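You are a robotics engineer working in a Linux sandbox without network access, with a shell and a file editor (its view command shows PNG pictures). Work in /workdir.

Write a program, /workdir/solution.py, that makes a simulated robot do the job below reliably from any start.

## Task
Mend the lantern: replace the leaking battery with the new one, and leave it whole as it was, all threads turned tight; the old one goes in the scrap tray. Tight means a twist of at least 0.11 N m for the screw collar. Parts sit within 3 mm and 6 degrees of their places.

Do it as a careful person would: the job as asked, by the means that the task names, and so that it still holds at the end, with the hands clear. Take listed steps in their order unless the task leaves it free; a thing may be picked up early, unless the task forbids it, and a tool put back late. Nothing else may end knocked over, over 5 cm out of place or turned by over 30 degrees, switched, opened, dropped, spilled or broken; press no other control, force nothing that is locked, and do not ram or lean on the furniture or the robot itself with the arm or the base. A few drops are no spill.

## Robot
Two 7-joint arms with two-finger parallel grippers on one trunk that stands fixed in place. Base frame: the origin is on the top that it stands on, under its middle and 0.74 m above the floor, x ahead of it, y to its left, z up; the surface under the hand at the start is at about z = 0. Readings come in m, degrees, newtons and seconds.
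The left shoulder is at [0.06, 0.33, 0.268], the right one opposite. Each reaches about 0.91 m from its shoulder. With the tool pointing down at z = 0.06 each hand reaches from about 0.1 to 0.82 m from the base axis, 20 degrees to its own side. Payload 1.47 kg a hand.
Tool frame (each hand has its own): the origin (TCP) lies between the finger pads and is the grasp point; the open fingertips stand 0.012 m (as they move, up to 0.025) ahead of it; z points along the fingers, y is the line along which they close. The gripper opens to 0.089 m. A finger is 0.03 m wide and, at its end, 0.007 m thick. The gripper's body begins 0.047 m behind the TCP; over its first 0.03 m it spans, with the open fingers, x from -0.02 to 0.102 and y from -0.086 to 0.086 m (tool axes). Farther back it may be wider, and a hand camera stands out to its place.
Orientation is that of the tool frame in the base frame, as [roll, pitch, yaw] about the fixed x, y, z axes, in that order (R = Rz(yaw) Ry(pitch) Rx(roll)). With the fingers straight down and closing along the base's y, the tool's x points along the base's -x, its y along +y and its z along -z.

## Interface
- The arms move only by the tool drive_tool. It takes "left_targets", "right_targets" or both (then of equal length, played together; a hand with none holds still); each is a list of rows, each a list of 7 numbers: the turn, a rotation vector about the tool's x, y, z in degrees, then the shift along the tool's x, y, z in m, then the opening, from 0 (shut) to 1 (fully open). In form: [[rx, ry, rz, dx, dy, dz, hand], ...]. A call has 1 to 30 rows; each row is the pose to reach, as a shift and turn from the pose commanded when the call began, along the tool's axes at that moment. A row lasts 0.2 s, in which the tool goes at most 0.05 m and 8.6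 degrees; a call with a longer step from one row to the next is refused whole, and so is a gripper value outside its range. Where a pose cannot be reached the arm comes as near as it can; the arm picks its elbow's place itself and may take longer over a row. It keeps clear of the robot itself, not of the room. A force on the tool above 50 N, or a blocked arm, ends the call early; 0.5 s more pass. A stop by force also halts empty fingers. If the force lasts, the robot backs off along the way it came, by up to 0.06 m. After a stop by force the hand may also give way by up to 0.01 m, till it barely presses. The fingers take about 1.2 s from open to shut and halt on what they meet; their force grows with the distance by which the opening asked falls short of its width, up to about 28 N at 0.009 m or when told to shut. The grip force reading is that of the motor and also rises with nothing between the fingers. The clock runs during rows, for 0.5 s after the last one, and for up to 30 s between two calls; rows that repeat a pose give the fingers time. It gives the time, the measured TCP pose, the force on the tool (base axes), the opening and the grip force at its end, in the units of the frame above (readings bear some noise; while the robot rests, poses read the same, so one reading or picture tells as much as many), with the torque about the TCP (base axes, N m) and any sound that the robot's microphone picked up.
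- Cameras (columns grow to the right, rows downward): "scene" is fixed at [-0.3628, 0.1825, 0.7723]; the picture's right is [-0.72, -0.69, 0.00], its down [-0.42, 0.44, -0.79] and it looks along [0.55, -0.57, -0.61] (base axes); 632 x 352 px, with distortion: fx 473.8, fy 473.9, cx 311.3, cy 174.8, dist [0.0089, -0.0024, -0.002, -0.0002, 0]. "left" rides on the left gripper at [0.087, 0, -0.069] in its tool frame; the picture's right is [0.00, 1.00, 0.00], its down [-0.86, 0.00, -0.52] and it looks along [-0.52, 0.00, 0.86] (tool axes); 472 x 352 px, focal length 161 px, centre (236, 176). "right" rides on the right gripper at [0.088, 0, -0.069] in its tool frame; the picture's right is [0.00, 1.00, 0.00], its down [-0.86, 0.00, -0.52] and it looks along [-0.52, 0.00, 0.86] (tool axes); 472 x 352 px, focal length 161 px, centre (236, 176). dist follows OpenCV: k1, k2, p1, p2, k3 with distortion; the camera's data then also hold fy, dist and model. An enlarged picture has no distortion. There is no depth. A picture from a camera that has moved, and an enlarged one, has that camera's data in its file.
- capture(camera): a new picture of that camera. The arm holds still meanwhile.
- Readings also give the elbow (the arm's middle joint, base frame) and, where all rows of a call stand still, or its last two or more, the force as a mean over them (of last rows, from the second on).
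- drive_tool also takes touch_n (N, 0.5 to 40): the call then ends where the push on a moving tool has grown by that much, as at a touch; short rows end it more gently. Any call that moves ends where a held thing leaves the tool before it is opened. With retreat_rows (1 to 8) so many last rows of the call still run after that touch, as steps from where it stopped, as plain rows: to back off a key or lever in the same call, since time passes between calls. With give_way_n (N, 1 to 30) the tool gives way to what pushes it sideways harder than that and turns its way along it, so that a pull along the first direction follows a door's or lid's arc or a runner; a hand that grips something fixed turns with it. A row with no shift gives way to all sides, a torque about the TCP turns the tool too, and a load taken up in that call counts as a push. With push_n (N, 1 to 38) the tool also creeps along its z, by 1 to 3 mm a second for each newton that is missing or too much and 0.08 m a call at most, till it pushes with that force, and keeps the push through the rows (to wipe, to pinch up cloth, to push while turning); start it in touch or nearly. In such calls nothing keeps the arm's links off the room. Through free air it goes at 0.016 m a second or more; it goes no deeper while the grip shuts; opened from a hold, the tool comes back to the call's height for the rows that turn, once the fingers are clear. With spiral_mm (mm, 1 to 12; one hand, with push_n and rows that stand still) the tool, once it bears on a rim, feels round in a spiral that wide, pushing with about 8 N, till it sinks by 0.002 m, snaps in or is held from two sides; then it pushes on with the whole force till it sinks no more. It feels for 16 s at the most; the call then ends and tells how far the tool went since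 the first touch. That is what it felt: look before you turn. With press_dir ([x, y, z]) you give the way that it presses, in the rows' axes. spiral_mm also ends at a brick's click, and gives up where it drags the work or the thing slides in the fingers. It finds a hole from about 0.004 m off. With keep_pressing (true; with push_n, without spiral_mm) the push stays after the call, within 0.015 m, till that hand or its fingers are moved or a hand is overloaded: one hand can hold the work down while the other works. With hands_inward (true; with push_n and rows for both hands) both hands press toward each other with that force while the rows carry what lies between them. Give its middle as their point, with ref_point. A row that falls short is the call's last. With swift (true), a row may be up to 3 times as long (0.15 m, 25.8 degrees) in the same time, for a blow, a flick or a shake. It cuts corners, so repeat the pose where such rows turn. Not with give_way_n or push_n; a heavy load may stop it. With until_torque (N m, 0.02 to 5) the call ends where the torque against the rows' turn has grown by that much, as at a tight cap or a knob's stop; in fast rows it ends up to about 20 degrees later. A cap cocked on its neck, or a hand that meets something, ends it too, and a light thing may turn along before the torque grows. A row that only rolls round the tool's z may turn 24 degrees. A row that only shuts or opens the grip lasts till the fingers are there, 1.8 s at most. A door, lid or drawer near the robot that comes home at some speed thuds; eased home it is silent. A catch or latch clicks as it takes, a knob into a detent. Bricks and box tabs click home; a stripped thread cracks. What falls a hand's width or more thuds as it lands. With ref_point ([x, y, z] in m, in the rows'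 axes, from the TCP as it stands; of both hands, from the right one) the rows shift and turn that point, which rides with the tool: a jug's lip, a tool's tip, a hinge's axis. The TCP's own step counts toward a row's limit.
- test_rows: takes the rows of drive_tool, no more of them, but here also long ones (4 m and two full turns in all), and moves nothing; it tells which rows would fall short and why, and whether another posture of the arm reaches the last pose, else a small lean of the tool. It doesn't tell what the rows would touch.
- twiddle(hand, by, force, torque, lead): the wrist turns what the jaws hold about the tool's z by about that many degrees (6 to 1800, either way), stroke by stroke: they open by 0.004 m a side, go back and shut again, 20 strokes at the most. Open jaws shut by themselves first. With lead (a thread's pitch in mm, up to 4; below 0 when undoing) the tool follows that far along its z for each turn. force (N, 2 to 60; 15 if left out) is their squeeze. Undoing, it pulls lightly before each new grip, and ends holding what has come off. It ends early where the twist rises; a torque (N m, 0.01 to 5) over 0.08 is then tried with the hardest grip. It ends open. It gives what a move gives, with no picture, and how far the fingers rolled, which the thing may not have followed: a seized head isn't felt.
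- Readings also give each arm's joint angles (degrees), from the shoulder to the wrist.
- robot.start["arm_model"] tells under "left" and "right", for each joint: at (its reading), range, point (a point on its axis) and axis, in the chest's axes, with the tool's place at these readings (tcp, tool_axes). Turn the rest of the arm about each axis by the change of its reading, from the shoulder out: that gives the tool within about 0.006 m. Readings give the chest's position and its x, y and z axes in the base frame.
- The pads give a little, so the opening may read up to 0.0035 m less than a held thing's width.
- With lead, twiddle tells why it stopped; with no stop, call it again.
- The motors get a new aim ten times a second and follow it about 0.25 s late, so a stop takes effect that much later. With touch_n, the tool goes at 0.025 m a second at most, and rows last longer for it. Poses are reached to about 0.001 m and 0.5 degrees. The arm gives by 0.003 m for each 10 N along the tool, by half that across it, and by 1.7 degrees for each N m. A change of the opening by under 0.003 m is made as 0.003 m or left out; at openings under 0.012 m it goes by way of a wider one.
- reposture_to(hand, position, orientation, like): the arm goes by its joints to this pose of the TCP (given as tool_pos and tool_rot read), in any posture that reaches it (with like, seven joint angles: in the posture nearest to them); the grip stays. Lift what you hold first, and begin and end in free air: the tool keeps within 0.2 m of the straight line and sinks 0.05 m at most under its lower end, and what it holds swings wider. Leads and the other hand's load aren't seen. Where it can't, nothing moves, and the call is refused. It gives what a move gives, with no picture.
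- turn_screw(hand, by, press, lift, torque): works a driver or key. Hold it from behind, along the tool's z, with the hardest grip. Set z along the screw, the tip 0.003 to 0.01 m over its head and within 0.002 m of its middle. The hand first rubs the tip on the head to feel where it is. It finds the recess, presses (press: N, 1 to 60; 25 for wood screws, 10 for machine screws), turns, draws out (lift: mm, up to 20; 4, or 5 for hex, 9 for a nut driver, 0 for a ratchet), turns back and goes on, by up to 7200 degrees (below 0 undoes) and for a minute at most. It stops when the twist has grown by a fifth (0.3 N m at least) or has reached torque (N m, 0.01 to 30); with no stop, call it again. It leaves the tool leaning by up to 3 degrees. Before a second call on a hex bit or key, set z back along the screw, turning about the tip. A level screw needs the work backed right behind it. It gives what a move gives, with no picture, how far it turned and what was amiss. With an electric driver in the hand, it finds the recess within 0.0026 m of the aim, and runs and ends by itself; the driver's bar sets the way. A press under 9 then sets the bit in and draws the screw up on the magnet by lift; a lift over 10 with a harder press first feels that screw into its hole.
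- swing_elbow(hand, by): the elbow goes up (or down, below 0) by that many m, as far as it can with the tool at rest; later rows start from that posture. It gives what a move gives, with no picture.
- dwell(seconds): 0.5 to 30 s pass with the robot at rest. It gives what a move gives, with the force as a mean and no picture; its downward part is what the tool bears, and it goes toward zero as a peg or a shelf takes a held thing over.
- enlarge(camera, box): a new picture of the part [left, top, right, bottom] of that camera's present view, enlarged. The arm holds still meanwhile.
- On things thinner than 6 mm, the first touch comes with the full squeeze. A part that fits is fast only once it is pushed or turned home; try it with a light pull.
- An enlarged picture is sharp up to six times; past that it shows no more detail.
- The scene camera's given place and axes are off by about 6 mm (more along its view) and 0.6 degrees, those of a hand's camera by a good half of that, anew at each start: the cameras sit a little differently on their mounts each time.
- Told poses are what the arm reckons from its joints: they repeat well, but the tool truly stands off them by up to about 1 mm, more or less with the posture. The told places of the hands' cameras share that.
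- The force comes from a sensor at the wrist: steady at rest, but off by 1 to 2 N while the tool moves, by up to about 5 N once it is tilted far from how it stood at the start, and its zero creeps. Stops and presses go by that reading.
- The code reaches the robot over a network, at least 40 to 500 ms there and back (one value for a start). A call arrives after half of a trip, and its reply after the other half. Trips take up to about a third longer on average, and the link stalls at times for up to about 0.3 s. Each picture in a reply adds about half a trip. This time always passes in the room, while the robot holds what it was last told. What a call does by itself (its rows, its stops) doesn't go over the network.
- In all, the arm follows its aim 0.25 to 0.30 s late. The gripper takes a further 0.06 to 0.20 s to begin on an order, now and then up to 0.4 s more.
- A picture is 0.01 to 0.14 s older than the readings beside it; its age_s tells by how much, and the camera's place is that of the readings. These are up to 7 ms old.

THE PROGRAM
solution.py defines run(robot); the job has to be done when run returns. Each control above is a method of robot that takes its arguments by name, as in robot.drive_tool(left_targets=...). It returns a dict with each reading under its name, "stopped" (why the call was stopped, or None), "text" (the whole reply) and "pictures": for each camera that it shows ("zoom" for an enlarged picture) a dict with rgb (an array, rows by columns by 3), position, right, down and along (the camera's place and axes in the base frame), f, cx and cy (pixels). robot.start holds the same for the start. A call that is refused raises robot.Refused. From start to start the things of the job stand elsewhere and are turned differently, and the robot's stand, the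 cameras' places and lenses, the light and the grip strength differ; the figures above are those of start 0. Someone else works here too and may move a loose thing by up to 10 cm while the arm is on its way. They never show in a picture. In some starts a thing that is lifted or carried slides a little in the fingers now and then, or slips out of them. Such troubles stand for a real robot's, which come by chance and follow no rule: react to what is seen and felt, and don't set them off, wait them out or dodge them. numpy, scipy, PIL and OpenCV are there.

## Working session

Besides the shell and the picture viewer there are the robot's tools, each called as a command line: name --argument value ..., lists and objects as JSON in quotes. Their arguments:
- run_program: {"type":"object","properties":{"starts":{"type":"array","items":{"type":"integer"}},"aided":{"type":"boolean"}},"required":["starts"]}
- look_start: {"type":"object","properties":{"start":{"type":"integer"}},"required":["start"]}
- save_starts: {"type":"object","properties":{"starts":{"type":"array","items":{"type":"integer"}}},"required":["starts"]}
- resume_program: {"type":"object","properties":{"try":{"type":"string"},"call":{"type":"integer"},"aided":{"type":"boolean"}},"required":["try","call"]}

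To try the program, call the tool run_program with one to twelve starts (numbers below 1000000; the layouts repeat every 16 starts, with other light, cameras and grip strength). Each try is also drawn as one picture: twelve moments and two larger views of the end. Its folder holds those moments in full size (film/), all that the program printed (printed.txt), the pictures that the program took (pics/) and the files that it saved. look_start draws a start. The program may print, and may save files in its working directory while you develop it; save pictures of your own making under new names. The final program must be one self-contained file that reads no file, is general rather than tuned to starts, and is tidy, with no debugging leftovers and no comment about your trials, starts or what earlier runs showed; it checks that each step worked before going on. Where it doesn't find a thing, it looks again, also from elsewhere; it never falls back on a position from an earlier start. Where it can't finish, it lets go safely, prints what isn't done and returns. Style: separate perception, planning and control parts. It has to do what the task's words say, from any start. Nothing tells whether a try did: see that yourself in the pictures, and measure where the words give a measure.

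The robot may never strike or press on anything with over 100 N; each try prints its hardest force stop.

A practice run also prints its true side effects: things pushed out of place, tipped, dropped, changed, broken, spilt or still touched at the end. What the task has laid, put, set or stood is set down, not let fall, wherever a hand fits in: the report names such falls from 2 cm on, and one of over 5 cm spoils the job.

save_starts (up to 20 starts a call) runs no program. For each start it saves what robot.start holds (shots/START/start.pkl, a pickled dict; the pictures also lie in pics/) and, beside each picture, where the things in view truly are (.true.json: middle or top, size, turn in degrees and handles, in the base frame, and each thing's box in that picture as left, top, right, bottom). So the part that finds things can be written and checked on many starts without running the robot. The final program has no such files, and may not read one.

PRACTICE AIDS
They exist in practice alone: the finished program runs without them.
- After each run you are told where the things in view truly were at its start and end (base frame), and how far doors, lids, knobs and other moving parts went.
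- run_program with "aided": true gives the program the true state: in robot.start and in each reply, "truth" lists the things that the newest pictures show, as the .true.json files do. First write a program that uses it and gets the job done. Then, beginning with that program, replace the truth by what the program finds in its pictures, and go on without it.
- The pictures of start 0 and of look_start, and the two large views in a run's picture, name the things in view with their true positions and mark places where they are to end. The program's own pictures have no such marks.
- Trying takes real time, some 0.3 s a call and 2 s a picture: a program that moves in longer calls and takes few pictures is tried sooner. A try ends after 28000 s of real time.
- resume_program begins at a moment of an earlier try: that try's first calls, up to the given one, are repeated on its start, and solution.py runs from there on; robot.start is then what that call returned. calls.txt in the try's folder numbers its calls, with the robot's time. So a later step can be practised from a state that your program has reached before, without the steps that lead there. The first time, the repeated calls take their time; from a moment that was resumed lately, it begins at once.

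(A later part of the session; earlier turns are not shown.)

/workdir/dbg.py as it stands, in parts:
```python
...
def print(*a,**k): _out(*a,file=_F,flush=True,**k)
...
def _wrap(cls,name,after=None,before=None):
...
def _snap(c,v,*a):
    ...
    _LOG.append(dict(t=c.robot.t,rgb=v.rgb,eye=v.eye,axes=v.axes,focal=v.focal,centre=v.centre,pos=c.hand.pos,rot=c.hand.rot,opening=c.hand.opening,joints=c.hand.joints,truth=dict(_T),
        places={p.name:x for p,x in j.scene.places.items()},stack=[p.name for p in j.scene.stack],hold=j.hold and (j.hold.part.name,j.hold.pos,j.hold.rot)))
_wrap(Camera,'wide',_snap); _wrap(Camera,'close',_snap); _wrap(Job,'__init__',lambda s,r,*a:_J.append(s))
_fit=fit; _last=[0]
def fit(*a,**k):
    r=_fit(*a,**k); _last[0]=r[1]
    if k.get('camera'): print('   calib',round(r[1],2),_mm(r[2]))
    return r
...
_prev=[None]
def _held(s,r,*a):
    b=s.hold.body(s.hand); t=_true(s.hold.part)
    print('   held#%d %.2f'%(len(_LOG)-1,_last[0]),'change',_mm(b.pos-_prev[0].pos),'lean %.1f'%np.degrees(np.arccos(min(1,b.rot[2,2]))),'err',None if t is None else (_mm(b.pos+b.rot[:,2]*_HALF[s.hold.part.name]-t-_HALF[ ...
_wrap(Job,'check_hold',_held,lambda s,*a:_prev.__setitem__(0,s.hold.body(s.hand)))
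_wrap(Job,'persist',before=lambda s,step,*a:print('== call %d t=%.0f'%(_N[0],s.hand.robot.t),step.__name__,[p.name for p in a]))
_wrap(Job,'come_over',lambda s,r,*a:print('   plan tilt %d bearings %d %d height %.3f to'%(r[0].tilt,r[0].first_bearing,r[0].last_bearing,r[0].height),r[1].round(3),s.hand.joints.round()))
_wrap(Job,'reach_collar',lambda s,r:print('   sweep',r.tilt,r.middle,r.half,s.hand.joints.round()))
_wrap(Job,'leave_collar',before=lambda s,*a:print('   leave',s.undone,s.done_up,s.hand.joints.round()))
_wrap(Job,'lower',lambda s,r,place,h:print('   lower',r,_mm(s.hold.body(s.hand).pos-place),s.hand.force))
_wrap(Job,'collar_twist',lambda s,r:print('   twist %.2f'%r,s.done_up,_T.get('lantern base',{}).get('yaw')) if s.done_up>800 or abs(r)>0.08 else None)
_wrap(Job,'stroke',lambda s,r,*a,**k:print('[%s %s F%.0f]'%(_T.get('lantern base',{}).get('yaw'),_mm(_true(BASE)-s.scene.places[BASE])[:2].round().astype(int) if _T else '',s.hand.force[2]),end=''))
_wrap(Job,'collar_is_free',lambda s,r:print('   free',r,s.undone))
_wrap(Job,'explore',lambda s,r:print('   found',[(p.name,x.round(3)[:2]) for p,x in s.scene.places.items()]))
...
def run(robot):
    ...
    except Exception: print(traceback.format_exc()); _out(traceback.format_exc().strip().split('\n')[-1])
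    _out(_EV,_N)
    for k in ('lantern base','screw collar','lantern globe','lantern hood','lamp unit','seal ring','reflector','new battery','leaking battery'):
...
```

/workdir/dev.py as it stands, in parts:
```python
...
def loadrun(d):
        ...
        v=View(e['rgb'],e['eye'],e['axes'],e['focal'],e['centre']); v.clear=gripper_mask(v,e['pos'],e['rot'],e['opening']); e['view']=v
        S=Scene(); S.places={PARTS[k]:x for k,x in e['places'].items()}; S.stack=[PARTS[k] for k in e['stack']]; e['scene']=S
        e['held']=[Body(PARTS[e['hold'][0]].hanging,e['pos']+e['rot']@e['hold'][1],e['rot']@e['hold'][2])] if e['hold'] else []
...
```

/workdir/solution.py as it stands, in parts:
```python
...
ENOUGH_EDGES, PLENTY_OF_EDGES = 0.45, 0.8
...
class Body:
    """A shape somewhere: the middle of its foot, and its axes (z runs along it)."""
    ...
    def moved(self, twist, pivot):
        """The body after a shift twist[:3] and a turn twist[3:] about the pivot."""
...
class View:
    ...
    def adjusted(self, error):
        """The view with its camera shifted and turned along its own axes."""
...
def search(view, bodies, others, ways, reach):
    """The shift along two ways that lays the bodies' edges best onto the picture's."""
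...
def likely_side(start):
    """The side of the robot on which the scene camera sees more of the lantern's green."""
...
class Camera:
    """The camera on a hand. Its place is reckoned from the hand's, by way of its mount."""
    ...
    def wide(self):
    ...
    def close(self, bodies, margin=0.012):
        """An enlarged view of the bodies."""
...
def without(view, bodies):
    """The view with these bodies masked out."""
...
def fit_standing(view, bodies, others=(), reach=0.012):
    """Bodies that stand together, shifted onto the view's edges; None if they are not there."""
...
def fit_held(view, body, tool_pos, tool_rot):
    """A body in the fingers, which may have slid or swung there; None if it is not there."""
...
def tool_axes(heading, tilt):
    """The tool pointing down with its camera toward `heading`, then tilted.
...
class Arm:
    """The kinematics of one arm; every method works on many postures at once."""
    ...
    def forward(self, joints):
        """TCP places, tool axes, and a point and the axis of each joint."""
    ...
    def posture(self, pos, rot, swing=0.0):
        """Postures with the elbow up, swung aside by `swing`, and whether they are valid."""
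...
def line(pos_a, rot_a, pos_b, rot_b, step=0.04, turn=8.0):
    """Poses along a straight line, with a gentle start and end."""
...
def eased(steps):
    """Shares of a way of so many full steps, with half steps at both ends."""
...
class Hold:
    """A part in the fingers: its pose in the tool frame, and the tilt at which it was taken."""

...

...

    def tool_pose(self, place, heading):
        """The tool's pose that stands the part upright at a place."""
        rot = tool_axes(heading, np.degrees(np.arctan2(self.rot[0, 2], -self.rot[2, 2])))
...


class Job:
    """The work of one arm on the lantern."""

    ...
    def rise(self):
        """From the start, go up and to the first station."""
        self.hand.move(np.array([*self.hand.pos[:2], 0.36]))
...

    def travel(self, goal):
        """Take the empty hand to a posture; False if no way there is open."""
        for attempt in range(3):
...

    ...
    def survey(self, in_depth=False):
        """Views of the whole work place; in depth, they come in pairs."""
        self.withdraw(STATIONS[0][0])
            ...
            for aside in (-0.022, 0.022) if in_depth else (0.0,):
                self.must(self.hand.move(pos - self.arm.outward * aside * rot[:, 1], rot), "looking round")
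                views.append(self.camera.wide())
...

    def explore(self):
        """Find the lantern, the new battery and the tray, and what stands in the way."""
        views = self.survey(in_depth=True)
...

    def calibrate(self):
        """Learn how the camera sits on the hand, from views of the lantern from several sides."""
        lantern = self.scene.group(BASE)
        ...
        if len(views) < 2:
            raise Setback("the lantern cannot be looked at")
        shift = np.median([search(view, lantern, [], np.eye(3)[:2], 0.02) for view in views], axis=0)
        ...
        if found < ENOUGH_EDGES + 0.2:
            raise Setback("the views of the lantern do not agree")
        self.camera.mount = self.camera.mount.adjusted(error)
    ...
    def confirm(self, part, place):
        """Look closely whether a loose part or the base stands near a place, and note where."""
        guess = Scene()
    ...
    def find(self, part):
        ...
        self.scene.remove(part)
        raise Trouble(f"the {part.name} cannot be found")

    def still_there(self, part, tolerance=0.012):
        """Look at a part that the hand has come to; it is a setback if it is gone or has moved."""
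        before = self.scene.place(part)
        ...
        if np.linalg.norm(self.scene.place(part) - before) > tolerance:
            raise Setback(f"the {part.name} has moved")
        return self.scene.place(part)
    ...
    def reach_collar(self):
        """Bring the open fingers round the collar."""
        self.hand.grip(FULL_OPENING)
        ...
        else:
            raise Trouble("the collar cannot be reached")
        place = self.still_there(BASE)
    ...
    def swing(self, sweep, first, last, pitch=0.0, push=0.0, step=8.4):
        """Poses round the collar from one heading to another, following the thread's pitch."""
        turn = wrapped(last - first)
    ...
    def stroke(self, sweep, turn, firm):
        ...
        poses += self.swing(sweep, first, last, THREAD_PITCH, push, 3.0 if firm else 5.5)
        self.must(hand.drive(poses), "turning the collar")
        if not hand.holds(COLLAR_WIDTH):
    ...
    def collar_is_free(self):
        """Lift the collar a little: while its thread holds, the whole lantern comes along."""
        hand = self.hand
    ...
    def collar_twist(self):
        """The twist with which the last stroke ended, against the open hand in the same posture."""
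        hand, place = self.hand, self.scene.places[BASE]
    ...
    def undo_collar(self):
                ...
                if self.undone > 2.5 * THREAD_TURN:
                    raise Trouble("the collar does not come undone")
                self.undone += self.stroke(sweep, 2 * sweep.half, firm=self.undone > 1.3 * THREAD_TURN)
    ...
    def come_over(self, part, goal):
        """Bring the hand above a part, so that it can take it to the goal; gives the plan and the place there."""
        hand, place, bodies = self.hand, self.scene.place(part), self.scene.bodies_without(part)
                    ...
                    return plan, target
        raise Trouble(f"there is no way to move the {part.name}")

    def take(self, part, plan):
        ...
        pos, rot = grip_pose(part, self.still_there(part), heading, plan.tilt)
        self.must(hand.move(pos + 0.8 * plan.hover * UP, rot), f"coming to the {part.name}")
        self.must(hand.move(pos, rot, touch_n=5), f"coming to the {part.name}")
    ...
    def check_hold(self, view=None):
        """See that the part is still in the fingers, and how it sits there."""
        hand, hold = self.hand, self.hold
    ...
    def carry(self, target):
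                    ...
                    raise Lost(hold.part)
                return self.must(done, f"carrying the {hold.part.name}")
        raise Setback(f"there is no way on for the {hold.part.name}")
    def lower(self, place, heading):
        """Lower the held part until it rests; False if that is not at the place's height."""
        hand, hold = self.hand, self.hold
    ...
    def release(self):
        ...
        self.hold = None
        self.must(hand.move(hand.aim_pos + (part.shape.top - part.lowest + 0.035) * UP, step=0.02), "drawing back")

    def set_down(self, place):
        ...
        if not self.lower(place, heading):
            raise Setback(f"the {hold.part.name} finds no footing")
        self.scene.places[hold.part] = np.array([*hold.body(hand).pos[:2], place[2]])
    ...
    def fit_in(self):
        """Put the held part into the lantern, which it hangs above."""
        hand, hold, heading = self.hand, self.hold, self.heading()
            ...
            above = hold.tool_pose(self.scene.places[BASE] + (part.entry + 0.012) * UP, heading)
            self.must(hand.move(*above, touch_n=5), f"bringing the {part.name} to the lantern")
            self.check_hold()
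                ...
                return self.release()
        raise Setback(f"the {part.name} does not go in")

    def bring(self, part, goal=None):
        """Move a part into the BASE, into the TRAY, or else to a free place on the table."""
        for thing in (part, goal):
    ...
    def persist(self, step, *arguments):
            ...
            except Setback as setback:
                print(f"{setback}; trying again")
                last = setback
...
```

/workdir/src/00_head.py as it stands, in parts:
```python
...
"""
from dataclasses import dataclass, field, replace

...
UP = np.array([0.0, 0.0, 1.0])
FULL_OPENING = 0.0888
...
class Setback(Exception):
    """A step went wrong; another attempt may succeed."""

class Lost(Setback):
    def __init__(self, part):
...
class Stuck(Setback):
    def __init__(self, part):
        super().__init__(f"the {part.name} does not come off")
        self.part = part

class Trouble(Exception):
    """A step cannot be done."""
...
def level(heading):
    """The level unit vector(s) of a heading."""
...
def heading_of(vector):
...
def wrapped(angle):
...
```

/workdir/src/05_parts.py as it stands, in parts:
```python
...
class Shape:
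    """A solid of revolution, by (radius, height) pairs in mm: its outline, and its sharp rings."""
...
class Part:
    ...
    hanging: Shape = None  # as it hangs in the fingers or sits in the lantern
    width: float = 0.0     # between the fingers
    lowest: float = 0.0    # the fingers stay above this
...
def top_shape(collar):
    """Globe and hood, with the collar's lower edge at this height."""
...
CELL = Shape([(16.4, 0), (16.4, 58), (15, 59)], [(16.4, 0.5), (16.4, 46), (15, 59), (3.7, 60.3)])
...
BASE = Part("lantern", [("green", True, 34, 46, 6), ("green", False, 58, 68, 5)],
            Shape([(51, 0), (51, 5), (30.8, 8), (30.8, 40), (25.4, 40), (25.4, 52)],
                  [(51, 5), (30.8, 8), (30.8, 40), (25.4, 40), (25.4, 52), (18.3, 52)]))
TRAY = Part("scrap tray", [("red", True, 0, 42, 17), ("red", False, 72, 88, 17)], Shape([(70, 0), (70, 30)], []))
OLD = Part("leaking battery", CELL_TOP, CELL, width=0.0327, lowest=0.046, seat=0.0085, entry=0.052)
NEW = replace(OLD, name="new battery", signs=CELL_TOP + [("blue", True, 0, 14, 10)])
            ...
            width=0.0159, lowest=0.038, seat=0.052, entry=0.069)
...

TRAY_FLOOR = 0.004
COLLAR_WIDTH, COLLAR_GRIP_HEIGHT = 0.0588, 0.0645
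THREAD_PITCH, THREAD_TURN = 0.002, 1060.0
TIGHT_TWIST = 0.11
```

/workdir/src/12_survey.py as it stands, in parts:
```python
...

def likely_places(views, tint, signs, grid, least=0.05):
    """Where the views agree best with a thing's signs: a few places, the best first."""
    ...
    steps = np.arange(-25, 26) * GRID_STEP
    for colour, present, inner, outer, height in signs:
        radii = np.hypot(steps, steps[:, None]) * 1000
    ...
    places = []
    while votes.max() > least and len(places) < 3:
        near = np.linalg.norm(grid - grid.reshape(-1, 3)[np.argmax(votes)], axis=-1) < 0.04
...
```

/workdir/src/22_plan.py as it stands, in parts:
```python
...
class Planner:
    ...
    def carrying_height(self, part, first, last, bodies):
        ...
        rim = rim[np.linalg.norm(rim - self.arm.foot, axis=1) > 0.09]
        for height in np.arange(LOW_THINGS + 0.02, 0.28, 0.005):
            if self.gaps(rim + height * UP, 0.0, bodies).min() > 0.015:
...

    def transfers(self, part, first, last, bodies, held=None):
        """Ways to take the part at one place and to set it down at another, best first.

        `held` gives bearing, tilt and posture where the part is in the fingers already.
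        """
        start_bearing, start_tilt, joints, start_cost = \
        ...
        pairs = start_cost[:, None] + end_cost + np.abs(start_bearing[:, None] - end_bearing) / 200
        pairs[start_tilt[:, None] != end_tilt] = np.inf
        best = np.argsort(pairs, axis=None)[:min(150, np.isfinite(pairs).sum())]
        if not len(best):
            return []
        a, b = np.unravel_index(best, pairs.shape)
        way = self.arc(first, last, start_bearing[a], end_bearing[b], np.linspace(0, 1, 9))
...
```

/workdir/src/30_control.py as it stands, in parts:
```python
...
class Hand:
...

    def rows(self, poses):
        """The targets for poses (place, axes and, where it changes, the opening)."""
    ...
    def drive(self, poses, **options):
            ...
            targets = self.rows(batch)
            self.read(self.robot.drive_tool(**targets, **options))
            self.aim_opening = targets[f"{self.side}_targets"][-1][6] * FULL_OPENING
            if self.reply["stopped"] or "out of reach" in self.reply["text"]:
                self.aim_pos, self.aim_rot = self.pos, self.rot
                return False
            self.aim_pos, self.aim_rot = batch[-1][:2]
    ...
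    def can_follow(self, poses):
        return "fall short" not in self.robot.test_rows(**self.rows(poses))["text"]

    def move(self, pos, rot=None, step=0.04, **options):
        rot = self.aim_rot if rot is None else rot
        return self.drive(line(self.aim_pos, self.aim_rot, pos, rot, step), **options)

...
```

View /tmp/m.png

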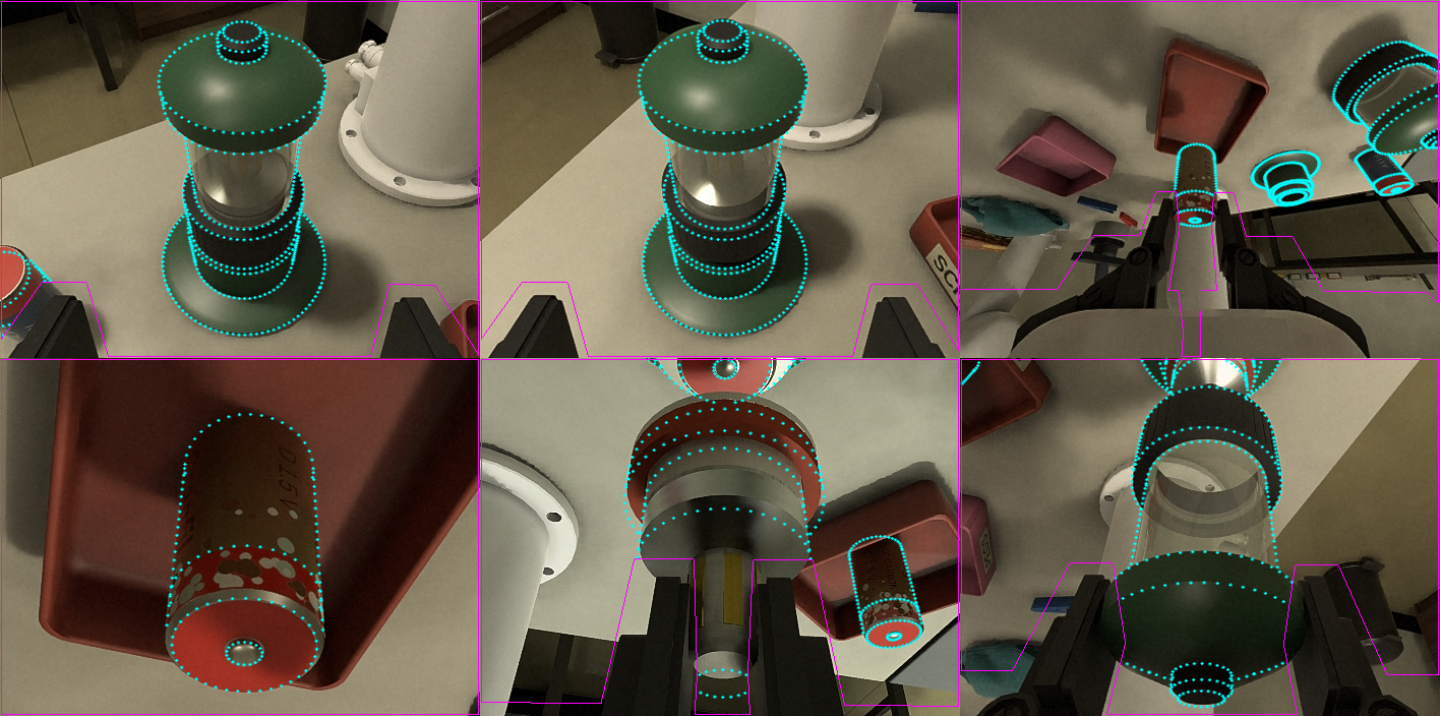

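```bash
cd /workdir && mkdir -p old && cp -r src old/src_018 && cp dbg.py old/dbg_018.py && python - <<'E'
p='src/05_parts.py'; s=open(p).read()
s=s.replace("THREAD_PITCH, THREAD_TURN = 0.002, 1060.0","THREAD_PITCH, THREAD_TURN = 0.002, 1080.0")
s=s.replace("TRAY_FLOOR = 0.004\n","MENDED = [NEW, LAMP, TOP]\n\nTRAY_FLOOR = 0.004\n")
open(p,'w').write(s)

p='src/22_plan.py'; s=open(p).read()
s=s.replace("for height in np.arange(LOW_THINGS + 0.02, 0.28, 0.005):","for height in np.arange(CELL.top + 0.012, 0.28, 0.005):")
s=s.replace('''    def transfers(self, part, first, last, bodies, held=None):
        """Ways to take the part at one place and to set it down at another, best first.

        `held` gives bearing, tilt and posture where the part is in the fingers already.
''','''    def transfers(self, part, first, last, bodies, turn=None, held=None):
        """Ways to take the part at one place and to set it down at another, best first.

        `turn` is how far the part should turn on the way, if that matters.
        `held` gives bearing, tilt and posture where the part is in the fingers already.
''')
s=s.replace('''        pairs[start_tilt[:, None] != end_tilt] = np.inf
''','''        pairs[start_tilt[:, None] != end_tilt] = np.inf
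        if turn is not None:
            turns = self.azimuth(last) + end_bearing - self.azimuth(first) - start_bearing[:, None]
            pairs += np.minimum(np.abs(wrapped(turns - turn)) / 12, 3.0)
''')
open(p,'w').write(s)

p='src/30_control.py'; s=open(p).read()
s=s.replace('''            self.read(self.robot.drive_tool(**targets, **options))
''','''            try:
                self.read(self.robot.drive_tool(**targets, **options))
            except self.robot.Refused:
                return False
''')
s=s.replace('''        return "fall short" not in self.robot.test_rows(**self.rows(poses))["text"]
''','''        try:
            return "fall short" not in self.robot.test_rows(**self.rows(poses))["text"]
        except self.robot.Refused:
            return False
''')
s=s.replace('''    def rows(self, poses):''','''    @property
    def heading(self):
        return heading_of(self.rot[:, 1]) + 90.0

    def rows(self, poses):''')
open(p,'w').write(s)
E
cat > src/21_scene.py <<'E'

class Scene:
    """What is known of the things: the places of the loose ones, and the state of the lantern."""

    def __init__(self):
        self.places = {}
        self.stack = [OLD, LAMP, TOP]  # the parts in the lantern, from the bottom up
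        self.spins = {}                # how far each part is turned from how it sat in the lantern
        self.missing = []              # things that have to be looked for
        self.undone = 0.0              # how far the collar is turned from tight
        self.collar = "tight"          # or "turning", "free", or "jammed"
        self.inspected = False

    def place(self, part):
        return self.places[BASE] + part.seat * UP if part in self.stack else self.places[part]

    def whole(self, part):
        """The thing that stands on the table and has the part in it."""
        return BASE if part in self.stack else part

    def group(self, part, place=None):
        """The bodies that stand together with the part, here or at another place."""
        part = self.whole(part)
        place = self.places[part] if place is None else place
        if part is not BASE:
            return [Body(part.shape, place)]
        shapes = {TOP: top_shape(-20 + 1000 * THREAD_PITCH * np.clip(self.undone, 0, THREAD_TURN) / 360)}
        return [Body(BASE.shape, place)] + [Body(shapes.get(each, each.shape), place + each.seat * UP)
                                            for each in self.stack]

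    def bodies(self, but=None):
        """All bodies, but those that stand together with this part."""
        return [body for part in self.places if part is not self.whole(but) for body in self.group(part)]

    def bodies_without(self, part):
        """All bodies once the part has been taken up."""
        return [body for body in self.bodies() if np.any(body.pos != self.place(part))]

    def remove(self, part):
        self.places.pop(part, None)
        self.stack = [each for each in self.stack if each is not part]

    def miss(self, part):
        if self.whole(part) not in self.missing:
            self.missing.append(self.whole(part))

    def scrapped(self):
        return OLD in self.places and np.linalg.norm(self.places[OLD] - self.places[TRAY]) < 0.035

    def goal(self, part):
        """Where a part goes next: into the BASE, into the TRAY, or (None) aside on the table."""
        stack = [each for each in self.stack if each is not part] + [part]
        return TRAY if part is OLD else BASE if stack == MENDED[:len(stack)] else None

    def next_part(self):
        """The part that has to be moved next; None once the lantern is built up."""
        if self.stack != MENDED[:len(self.stack)] or self.collar == "jammed":
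            return self.stack[-1]
        if not self.scrapped():
            return OLD
        return next((part for part in MENDED if part not in self.stack), None)

    def not_done(self):
        wants = [("the leaking battery is not in the scrap tray", TRAY in self.places and self.scrapped())]
        wants += [(f"the {part.name} is not in the lantern", part in self.stack) for part in MENDED]
        wants += [("the collar is not tight", self.collar == "tight")]
        return [text for text, met in wants if not met]

E
cat > src/40_job.py <<'E'

# ---------------------------------------------------------------------------
# The job
# ---------------------------------------------------------------------------

STATIONS = [(-25, 0, 10), (0, 0, 10), (25, 0, 10), (50, 0, 10), (75, 0, 10), (100, 0, 10), (75, -50, -25)]
MOST_SETBACKS = 14


def must(done, doing):
    if not done:
        raise Setback(f"the hand was stopped while {doing}")


@dataclass
class Hold:
    """A part in the fingers: its pose in the tool frame, and the tilt at which it was taken."""

    part: Part
    pos: np.ndarray
    rot: np.ndarray
    tilt: float

    def body(self, hand):
        return Body(self.part.hanging, hand.pos + hand.rot @ self.pos, hand.rot @ self.rot)

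    def tool_pose(self, place, heading):
        """The tool's pose that stands the part upright at a place."""
        rot = tool_axes(heading, np.degrees(np.arctan2(self.rot[0, 2], -self.rot[2, 2])))
        return place - rot @ self.pos, rot


class Job:
    """The work of one arm on the lantern."""

    def __init__(self, robot, side):
        self.hand = Hand(robot, side)
        self.camera = Camera(robot, self.hand)
        self.arm = Arm(robot.start, side)
        self.planner = Planner(self.arm, Arm(robot.start, "left" if side == "right" else "right"))
        self.scene = Scene()
        self.grid = table_grid(self.arm.foot + [0.1, 0.0, 0.0], 0.42)
        self.tint = self.bare = self.hold = None

    # Getting about

    def rise(self):
        """From the start, go up and to the first station."""
        self.hand.move(np.array([*self.hand.pos[:2], 0.36]))
        pos, rot = self.planner.station(0.0)
        self.hand.reposture(pos, rot, self.arm.posture(pos[None], rot[None])[0][0])

    def travel(self, goal):
        """Take the empty hand to a posture; False if no way there is open."""
        for attempt in range(3):
            routes = self.planner.routes(self.hand.joints, goal, self.hand.opening, self.scene.bodies())
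            if len(routes) <= attempt:
                break
            pos, rot, _, _ = self.arm.forward(np.array(routes[attempt]))
            if all(self.hand.reposture(*stop) for stop in zip(pos, rot, routes[attempt])):
                return True
        return False

    def withdraw(self, azimuth=0.0):
        pos, rot = self.planner.station(azimuth)
        return self.travel(self.arm.posture(pos[None], rot[None])[0][0])

    def shift(self, pos):
        """Go straight to a place without turning the hand; False if that way is not open."""
        hand = self.hand
        poses = line(hand.aim_pos, hand.aim_rot, pos, hand.aim_rot, 0.02)
        _, strain = self.planner.trace(hand.joints[None], poses[-1::-2][::-1], hand.opening,
                                       apart(self.scene.bodies(), hand.pos))
        return np.isfinite(strain[0]) and hand.drive(poses)

    # Finding things

    def survey(self, in_depth=False):
        """Views of the whole work place; in depth, they come in pairs."""
        must(self.withdraw(STATIONS[0][0]), "going up")
        views = []
        for station in STATIONS:
            pos, rot = self.planner.station(*station)
            for aside in (-0.022, 0.022) if in_depth else (0.0,):
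                must(self.hand.move(pos - self.arm.outward * aside * rot[:, 1], rot), "looking round")
                views.append(self.camera.wide())
        return views

    def explore(self):
        """Find the lantern, the new battery and the tray, and what stands in the way."""
        views = self.survey(in_depth=True)
        self.tint = table_tint(views, self.grid[np.linalg.norm(self.grid - self.arm.foot, axis=-1) < 0.3][::7])
        tall = tall_points(zip(views[::2], views[1::2]))
        self.scene = Scene()
        for part in (BASE, NEW, TRAY):
            for place in likely_places(views, self.tint, part, self.grid)[:1]:
                self.scene.places[part] = place
                tall = tall[np.linalg.norm((tall - place)[:, :2], axis=1) > part.shape.radius + 0.03]
        self.planner.note_tall(tall)
        if BASE not in self.scene.places:
            raise Setback(f"the lantern is not in sight of the {self.hand.side} arm")
        self.bare = bare_table(views, self.tint, self.grid, self.scene.places[BASE])
        self.scene.missing = [NEW] + [TRAY] * (TRAY not in self.scene.places)

    def calibrate(self):
        """Learn how the camera sits on the hand, from views of the lantern from several sides."""
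        lantern = self.scene.group(BASE)
        views = [self.camera.close(lantern, 0.025)
                 for joints in self.planner.outlooks(lantern[0].pos, 0.15, self.scene.bodies()) if self.travel(joints)]
        if len(views) < 2:
            raise Setback("the lantern cannot be looked at")
        shift = np.median([search(view, lantern, [], np.eye(3)[:2], 0.02) for view in views], axis=0)
        lantern, found, error = fit(views, self.scene.group(BASE, lantern[0].pos + shift), np.eye(6)[:2], camera=True)
        if found < ENOUGH_EDGES + 0.17:
            raise Setback("the views of the lantern do not agree")
        self.camera.mount = self.camera.mount.adjusted(error)
        self.scene.places[BASE] = lantern[0].pos

    def prepare(self):
        """Look the work place over; False if this arm does not make out the lantern."""
        try:
            self.explore()
            self.calibrate()
            return True
        except Setback as setback:
            print(f"{setback}; looking again")
            self.withdraw()
            return False

    def held_bodies(self):
        return [self.hold.body(self.hand)] if self.hold else []

    def confirm(self, part, place):
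        """Look closely whether a loose part or the base stands near a place, and note where."""
        group = self.scene.group(part, place)
        group = fit_standing(self.camera.close(group), group, self.scene.bodies(but=part) + self.held_bodies())
        if group:
            self.scene.places[part] = group[0].pos
        return bool(group)

    def candidates(self, part, views, grid):
        """Places where the views hint at a thing, and where no other one is known to stand."""
        others = [body.pos for body in self.scene.bodies(but=part) if body.shape is not TRAY.shape]
        places = likely_places(views, self.tint, part, grid)
        return [place for place in places
                if part is TRAY or all(np.linalg.norm((place - other)[:2]) > 0.028 for other in others)]

    def spot(self, part):
        """Look for a thing from where the hand is; True if it is seen."""
        last = self.scene.places[part]
        if part is not TRAY and self.confirm(part, last):
            return True
        for place in self.candidates(part, [without(self.camera.wide(), self.held_bodies())], table_grid(last, 0.14)):
            if part is TRAY:
                self.scene.places[TRAY] = place
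                return True
            in_tray = np.linalg.norm(place - self.scene.places.get(TRAY, UP)) < 0.05
            if self.confirm(part, place + in_tray * TRAY_FLOOR * UP):
                return True
        return False

    def glance_about(self, part):
        """Look for a thing from a few places nearby, with the held part kept upright."""
        middle, heading = np.array([*self.hand.pos[:2], 0.27]), self.hand.heading
        places = [middle] + [middle + 0.07 * level(heading + aside) for aside in (0, 70, -70)]
        return any(self.shift(place) and self.spot(part) for place in places)

    def look_for(self, part):
        """Look for a thing from several sides of where it was, and then over the whole work place."""
        def guesses():
            if part in self.scene.places:
                yield self.scene.places[part]
            for _ in range(2):
                yield from self.candidates(part, self.survey(), self.grid)

        for place in guesses():
            self.scene.places[part] = place
            top = max(body.pos[2] + body.shape.top for body in self.scene.group(part))
            for joints in self.planner.outlooks(place * [1, 1, 0], max(top, 0.11), self.scene.bodies()):
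                if self.travel(joints) and self.spot(part):
                    return
        raise Trouble(f"the {part.name} cannot be found")

    def find(self, part):
        if not (self.hold and self.glance_about(part)):
            if self.hold:
                self.bring(self.hold.part, None)
            self.look_for(part)
        self.scene.missing.remove(part)

    def still_there(self, part, tolerance=0.012):
        """Look at a part that the hand has come to; it is a setback if it is gone or has moved."""
        before = self.scene.place(part)
        if not self.spot(self.scene.whole(part)):
            self.scene.miss(part)
            raise Setback(f"the {part.name} is not where it was")
        if np.linalg.norm(self.scene.place(part) - before) > tolerance:
            raise Setback(f"the {part.name} has moved")
        return self.scene.place(part)

    # The collar

    def reach_collar(self):
        """Bring the open fingers round the collar."""
        hand, place = self.hand, self.scene.places[BASE]
        hand.grip(FULL_OPENING)
        for sweep in self.planner.sweeps(place, self.scene.bodies())[:12]:
            turns = np.linspace(-1, 1, 7) * sweep.half
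            way = [collar_pose(place, sweep.middle + turn, sweep.tilt) for turn in (0, *turns[2::-1], *turns[1:])]
            if self.travel(sweep.joints) and hand.can_follow(way):
                break
        else:
            raise Setback("the collar cannot be reached")
        if np.linalg.norm(self.still_there(BASE) - place) < 0.0025:
            self.scene.places[BASE] = place  # as seen from above, which tells it better
        pose = collar_pose(self.scene.places[BASE], sweep.middle, sweep.tilt)
        if not (hand.move(pose[0] - 0.075 * pose[1][:, 2], pose[1]) and hand.move(*pose, touch_n=6)):
            self.leave_collar(sweep)
            raise Setback("something is in the way of the collar")
        hand.trim(*pose)
        return sweep

    def leave_collar(self, sweep):
        hand, place = self.hand, self.scene.places[BASE]
        hand.grip(FULL_OPENING)
        if abs(wrapped(hand.heading - sweep.middle)) > 2:
            hand.drive(self.swing(sweep, hand.heading, sweep.middle))
        hand.move(*collar_pose(place, sweep.middle, sweep.tilt, Sweep.BACK), step=0.025)

    def swing(self, sweep, first, last, pitch=0.0, push=0.0, step=8.4):
        """Poses round the collar from one heading to another, following the thread's pitch."""
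        turn = wrapped(last - first)
        return [collar_pose(self.scene.places[BASE] + (pitch * share * turn / 360 - push) * UP,
                            first + share * turn, sweep.tilt) for share in eased(abs(turn) / step)]

    def stroke(self, sweep, turn, push=0.001):
        """Take a new grip on the collar and turn it; pushed down, the base holds fast on the table."""
        hand, first, last, firm = self.hand, sweep.middle - turn / 2, sweep.middle + turn / 2, push > 0.001
        back = self.swing(sweep, hand.heading, first)
        poses = [(hand.aim_pos, hand.aim_rot, COLLAR_WIDTH + 0.012), *back, back[-1], (*back[-1], 0.0)]
        poses += self.swing(sweep, first, first, push=push) * (4 if firm else 1)
        poses += self.swing(sweep, first, last, THREAD_PITCH, push, 3.0 if firm else 5.5)
        self.scene.collar = "turning"
        must(hand.drive(poses), "turning the collar")
        if not hand.holds(COLLAR_WIDTH):
            self.scene.miss(BASE)
            raise Setback("the collar is not in the fingers")
        self.scene.undone += turn

    def collar_is_free(self):
        """Lift the collar a little: while its thread holds, the whole lantern comes along."""
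        hand, pos = self.hand, self.hand.aim_pos
        hand.move(pos + 0.005 * UP, step=0.005)
        lifted = hand.load()
        hand.move(pos + 0.0005 * UP, step=0.005)
        hand.grip(COLLAR_WIDTH + 0.012)
        return lifted - hand.load() < 3.0

    def collar_twist(self):
        """The twist with which the last stroke ended, against the open hand in the same posture."""
        hand, place = self.hand, self.scene.places[BASE]
        gripped = hand.twist(place)
        hand.grip(COLLAR_WIDTH + 0.012)
        opened = hand.twist(place)
        hand.rest()
        return gripped - (opened + hand.twist(place)) / 2

    def undo_collar(self):
        scene, sweep = self.scene, self.reach_collar()
        try:
            self.stroke(sweep, 30.0, push=0.003)
            while scene.undone < THREAD_TURN + 10 or not self.collar_is_free():
                if scene.undone > 2.5 * THREAD_TURN:
                    raise Trouble("the collar does not come undone")
                self.stroke(sweep, 2 * sweep.half, push=0.003 if scene.undone > 1.3 * THREAD_TURN else 0.001)
            scene.collar, scene.undone = "free", THREAD_TURN
        finally:
            self.leave_collar(sweep)

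    def tighten_collar(self):
        """Turn the collar on, in shorter strokes toward the end, till the twist is well over what is asked."""
        scene, sweep, twists = self.scene, self.reach_collar(), [0.0] * 3
        try:
            while twists[-1] < 3.2 * TIGHT_TWIST and min(twists[-3:]) < 1.3 * TIGHT_TWIST:
                if scene.undone < -1.2 * THREAD_TURN:
                    scene.misfit, scene.undone = True, THREAD_TURN
                    raise Setback("the collar's thread does not take")
                if twists[-1] > TIGHT_TWIST:
                    self.stroke(sweep, -7.0, push=0.002)
                elif scene.undone - 2 * sweep.half < 0.12 * THREAD_TURN:
                    self.stroke(sweep, -20.0, push=0.002)
                else:
                    self.stroke(sweep, -2 * sweep.half)
                twists.append(self.collar_twist())
            if scene.undone > 0.35 * THREAD_TURN:
                scene.misfit = True
                raise Setback("the collar binds before it is down")
            scene.collar, scene.undone = "tight", 0.0
        finally:
            self.leave_collar(sweep)

    # Moving parts

    def destinations(self, part, goal):
        if goal:
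            return [self.scene.places[goal] + (part.seat if goal is BASE else TRAY_FLOOR) * UP]
        return self.planner.parking_spots(self.grid, self.bare, self.scene.places[BASE], self.scene.bodies())

    def come_over(self, part, goal):
        """Bring the hand above a part, so that it can take it to the goal; gives the plan and the place there."""
        hand, place, bodies = self.hand, self.scene.place(part), self.scene.bodies_without(part)
        turn = -self.scene.spins[part] if goal is BASE and part in self.scene.spins else None
        hand.grip(approach_opening(part))
        for target in self.destinations(part, goal):
            tried = set()
            for plan in self.planner.transfers(part, place, target, bodies, turn):
                if (plan.tilt, plan.first_bearing) in tried or len(tried) > 7:
                    continue
                tried.add((plan.tilt, plan.first_bearing))
                way = self.planner.arc(place, target, plan.first_bearing, plan.last_bearing, np.linspace(0, 1, 5))
                way = [(place, way[0][1])] + [(spot + plan.height * UP, to) for spot, to in way] + [(target, way[-1][1])]
                if self.travel(plan.joints) and hand.can_follow([grip_pose(part, *stop, plan.tilt) for stop in way]):
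                    return plan, target
        raise Setback(f"there is no way to move the {part.name}")

    def take(self, part, plan):
        hand, scene, heading = self.hand, self.scene, self.hand.heading
        pos, rot = grip_pose(part, self.still_there(part), heading, plan.tilt)
        must(hand.move(pos + 0.8 * plan.hover * UP, rot) and hand.move(pos, rot, touch_n=5), f"coming to the {part.name}")
        place = self.still_there(part, 0.006)
        hand.trim(*grip_pose(part, place, heading, plan.tilt))
        spin = Rotation.from_euler("z", scene.spins.get(part, 0.0), degrees=True).as_matrix()
        hold = Hold(part, (place - hand.pos) @ hand.rot, hand.rot.T @ spin, plan.tilt)
        pos, before = hand.aim_pos, hand.load()
        hand.grip(0.0)
        if not hand.holds(part.width):
            scene.miss(part)
            raise Setback(f"the {part.name} is not in the fingers")
        hand.move(pos + 0.008 * UP, step=0.008)
        if hand.load() - before > 3.5:
            hand.move(pos, step=0.008)
            scene.collar = "turning" if part is TOP else scene.collar
            raise Setback(f"the {part.name} does not come off")
        self.hold, scene.misfit = hold, False
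        scene.remove(part)

    def feel_hold(self):
        if not self.hand.holds(self.hold.part.width):
            raise Setback(f"the {self.hold.part.name} has slipped out")

    def check_hold(self):
        """See that the part is still in the fingers, and how it sits there."""
        self.feel_hold()
        hand, hold = self.hand, self.hold
        believed = hold.body(hand)
        seen = fit_held(self.camera.close([believed]), believed, hand.pos, hand.rot)
        if seen is not None:
            hold.pos, hold.rot = (seen.pos - hand.pos) @ hand.rot, hand.rot.T @ seen.rot

    def carry(self, target, straighten):
        """Take the held part to above a place; with `straighten`, turned as it was in the lantern."""
        hand, hold, planner = self.hand, self.hold, self.planner
        self.feel_hold()
        body = hold.body(hand)
        held = wrapped(hand.heading - planner.azimuth(body.pos)), hold.tilt, hand.joints
        turn = -heading_of(body.rot[:, 0]) if straighten else None
        for plan in planner.transfers(hold.part, body.pos, target, self.scene.bodies(), turn, held)[:6]:
            sweep = abs(wrapped(planner.azimuth(target) - planner.azimuth(body.pos)))
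            steps = max(np.linalg.norm((target - body.pos)[:2]) / 0.025,
                        (sweep + abs(plan.last_bearing - plan.first_bearing)) / 7.0)
            way = planner.arc(body.pos, target, plan.first_bearing, plan.last_bearing, [0.0, *eased(steps)])
            poses = [hold.tool_pose(place + plan.height * UP, heading) for place, heading in way]
            if hand.can_follow(poses[:-1:3] + poses[-1:]):
                done = hand.drive(line(hand.aim_pos, hand.aim_rot, *poses[0], 0.02) + poses[1:])
                self.feel_hold()
                must(done, f"carrying the {hold.part.name}")
                return True
        return False

    def lower(self, place, heading):
        """Lower the held part until it rests; False if that is not at the place's height."""
        hand, hold = self.hand, self.hold
        if hand.move(*hold.tool_pose(place + 0.003 * UP, heading), touch_n=8):
            hand.move(*hold.tool_pose(place - 0.005 * UP, heading), step=0.001, touch_n=3)
        self.feel_hold()
        if abs(hold.body(hand).pos[2] - place[2]) > 0.003:
            self.check_hold()
        return abs(hold.body(hand).pos[2] - place[2]) < 0.003

    def release(self):
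        hand, part = self.hand, self.hold.part
        if part not in (OLD, NEW):
            self.scene.spins[part] = heading_of(self.hold.body(hand).rot[:, 0])
        hand.grip(approach_opening(part))
        self.hold = None
        must(hand.move(hand.aim_pos + (part.shape.top - part.lowest + 0.035) * UP, step=0.02), "drawing back")

    def set_down(self, place):
        hand, hold, heading = self.hand, self.hold, self.hand.heading
        self.check_hold()
        above = hold.tool_pose(place + (0.012 - hold.part.hanging.bottom) * UP, heading)
        if not (hand.move(*above, touch_n=4) and self.lower(place, heading)):
            self.bare[np.linalg.norm(self.grid - place, axis=-1) < 0.06] = 0.0
            raise Setback(f"the {hold.part.name} finds no footing")
        self.scene.places[hold.part] = np.array([*hold.body(hand).pos[:2], place[2]])
        self.release()

    def fit_in(self):
        """Put the held part into the lantern, which it hangs above."""
        hand, hold, heading = self.hand, self.hold, self.hand.heading
        part = hold.part
        for aside in np.vstack([np.zeros((2, 3)), 0.0015 * level(np.array([0.0, 120.0, 240.0]))]):
            above = hold.tool_pose(self.scene.places[BASE] + (part.entry + 0.012) * UP, heading)
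            must(hand.move(*above, touch_n=5), f"bringing the {part.name} to the lantern")
            self.check_hold()
            base = self.still_there(BASE) + aside
            hand.trim(*hold.tool_pose(base + (part.entry + 0.005) * UP, heading))
            if self.lower(base + part.seat * UP, heading):
                self.scene.stack.append(part)
                return self.release()
        raise Setback(f"the {part.name} does not go in")

    def bring(self, part, goal):
        """Move a part into the BASE, into the TRAY, or else to a free place on the table."""
        targets = self.destinations(part, goal)
        if not self.hold:
            plan, target = self.come_over(part, goal)
            self.take(part, plan)
            targets = [target] + [] if goal else [target] + targets
        straighten = goal is BASE and part in self.scene.spins
        target = next((target for target in targets if self.carry(target, straighten)), None)
        if target is None:
            if goal:
                return self.bring(part, None)
            raise Trouble(f"there is no place for the {part.name}")
        if goal:
            self.check_hold()
            target = self.still_there(goal, 0.02) + target[2] * UP
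        if goal is BASE:
            self.fit_in()
        else:
            self.set_down(target)
        self.still_there(part)

    # The whole

    def inspect(self):
        """Look once more at the lantern and at the leaking battery."""
        self.look_for(BASE)
        put = self.scene.places[OLD]
        self.look_for(OLD)
        if np.linalg.norm(self.scene.places[OLD] - put) > 0.005:
            self.look_for(TRAY)
        self.scene.inspected = not self.scene.not_done()

    def step(self):
        """Do what the state of things calls for next."""
        scene = self.scene
        part = self.hold.part if self.hold else None if scene.missing else scene.next_part()
        if scene.missing:
            self.find(scene.missing[0])
        elif part is TOP and part in scene.stack and scene.collar != "free":
            self.undo_collar()
        elif part:
            self.bring(part, scene.goal(part))
        elif scene.collar != "tight":
            self.tighten_collar()
        else:
            self.inspect()

    def get_clear(self):
        """After a setback, free the fingers of whatever they do not rightly hold, and go up."""
        hand = self.hand
        if self.hold and not hand.holds(self.hold.part.width):
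            self.scene.places[self.hold.part] = self.hold.body(hand).pos * [1, 1, 0]
            self.scene.miss(self.hold.part)
            self.hold = None
        if not self.hold and hand.aim_opening == 0.0:
            hand.grip(min(FULL_OPENING, hand.opening + 0.024))
        if hand.rot[2, 2] < -0.6:
            hand.move(hand.aim_pos + max(0.0, (0.24 if self.hold else 0.19) - hand.pos[2]) * UP, step=0.02)

    def mend(self):
        setbacks = 0
        while not self.scene.inspected:
            try:
                self.step()
            except Setback as setback:
                setbacks += 1
                if setbacks > MOST_SETBACKS:
                    raise Trouble(str(setback)) from setback
                print(f"{setback}; trying again")
                self.get_clear()

    def finish(self):
        """Set down what is still held, and take the hand away."""
        for _ in range(3):
            self.get_clear()
            with suppress(Setback, Trouble):
                if self.hold:
                    self.bring(self.hold.part, None)
        if self.hold:
            self.hand.move(self.hand.aim_pos * [1, 1, 0], touch_n=3)
            with suppress(Setback):
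                self.release()
        self.withdraw()


def run(robot):
    first = likely_side(robot.start)
    jobs = [Job(robot, side) for side in sorted(("left", "right"), key=lambda side: side != first)]
    for job in reversed(jobs):
        job.rise()
    job = next((job for job in jobs * 2 if job.prepare()), None)
    if job is None:
        print("Not done: the lantern was not found, so nothing was touched.")
        return
    try:
        job.mend()
    except Trouble as trouble:
        print(f"Given up: {trouble}.")
    job.finish()
    left = job.scene.not_done()
    print("Not done: " + "; ".join(left) + "." if left else "The lantern is mended.")
E
python - <<'E'
p='/workdir/src/21_scene.py'; s=open(p).read()
s=s.replace('''        self.collar = "tight"          # or "turning", "free", or "jammed"
''','''        self.collar = "tight"          # or "turning", or "free"
        self.misfit = False            # the top has to come off and go on again
''').replace('or self.collar == "jammed"','or self.misfit')
open(p,'w').write(s)
p='/workdir/src/40_job.py'; s=open(p).read()
s=s.replace("targets = [target] + [] if goal else [target] + targets","targets = [target] if goal else [target] + targets")
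open(p,'w').write(s)
p='/workdir/src/00_head.py'; s=open(p).read()
a=s.index("class Lost"); b=s.index("class Trouble")
s=s[:a]+s[b:]
s=s.replace("from dataclasses import","from contextlib import suppress\nfrom dataclasses import")
open(p,'w').write(s)
p='/workdir/src/12_survey.py'; s=open(p).read()
s=s.replace("def likely_places(views, tint, signs, grid, least=0.05):","def likely_places(views, tint, part, grid):")
s=s.replace("outer, height in signs:","outer, height in part.signs:").replace("while votes.max() > least and","while votes.max() > part.least_vote and")
open(p,'w').write(s)
p='/workdir/src/05_parts.py'; s=open(p).read()
s=s.replace("    width: float = 0.0     # between","    least_vote: float = 0.05  # how well the signs must agree\n    width: float = 0.0     # between")
s=s.replace("(25.4, 52), (18.3, 52)]))","(25.4, 52), (18.3, 52)]), least_vote=0.15)")
s=s.replace("Shape([(70, 0), (70, 30)], []))","Shape([(70, 0), (70, 30)], []),\n            least_vote=0.4)")
open(p,'w').write(s)
p='/workdir/dbg.py'; s=open(p).read()
s=s.replace("stack=[p.name for p in j.scene.stack],","stack=[p.name for p in j.scene.stack],undone=j.scene.undone,")
a=s.index("_wrap(Job,'persist'"); b=s.index("\n",a)
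s=s[:a]+"""for _n in ('prepare','find','bring','undo_collar','tighten_collar','inspect','finish'):
    _wrap(Job,_n,before=lambda s,*a,_n=_n:print('== call %d t=%.0f'%(_N[0],s.hand.robot.t),_n,[p and p.name for p in a]))
_wrap(Job,'get_clear',before=lambda s:_EV.append('clear'))"""+s[b:]
s=s.replace("s.undone,s.done_up,s.hand.joints","s.scene.undone,s.hand.joints").replace("%r,s.done_up,","%r,s.scene.undone,").replace("if s.done_up>800 or","if s.scene.undone<70 or").replace("r,s.undone)","r,s.scene.undone)")
s=s.replace("""_fit=fit; _last=[0]""","""_fit=fit; _last=[0]; _best=[0]""").replace("_last[0]=r[1]\n","_last[0]=r[1]; _best[0]=max(_best[0],r[1])\n")
s=s.replace("""'%(len(_LOG)-1,_last[0]),'change'""","""'%(len(_LOG)-1,_best[0]),'change'""").replace("lambda s,*a:_prev.__setitem__(0,s.hold.body(s.hand)))","lambda s,*a:(_prev.__setitem__(0,s.hold.body(s.hand)),_best.__setitem__(0,0)))")
s=s.replace("    _out(_EV,_N)","    _F.flush(); _out([e for e in _EV if e!='clear'],_N,[l for l in open('dbg.txt').read().split('\\n') if 'again' in l or 'Given' in l or 'Not done' in l or 'mended' in l])")
s=s.replace("_wrap(Job,'get_clear',before=lambda s:_EV.append('clear'))","")
open(p,'w').write(s)
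p='/workdir/dev.py'; s=open(p).read()
s=s.replace("e['scene']=S","S.undone=e.get('undone',0); e['scene']=S")
open(p,'w').write(s)
E
cat src/*.py dbg.py > solution.py; python -m pyflakes solution.py 2>/dev/null | head; python -c "import ast;ast.parse(open('solution.py').read())"; grep -n "self.heading()" src/*.py
```

```text
(no output)
```

```bash
cd /workdir && python - <<'E'
p='/workdir/src/40_job.py'; s=open(p).read()
s=s.replace('''        if target is None:
            if goal:
                return self.bring(part, None)
            raise Trouble(f"there is no place for the {part.name}")
''','''        if target is None and not goal:
            raise Trouble(f"there is no place for the {part.name}")
        if target is None:
            self.bring(part, None)
            raise Setback(f"the {part.name} needs another grip")
''')
open(p,'w').write(s)
E
cat src/*.py dbg.py > solution.py
```

```text
(no output)
```

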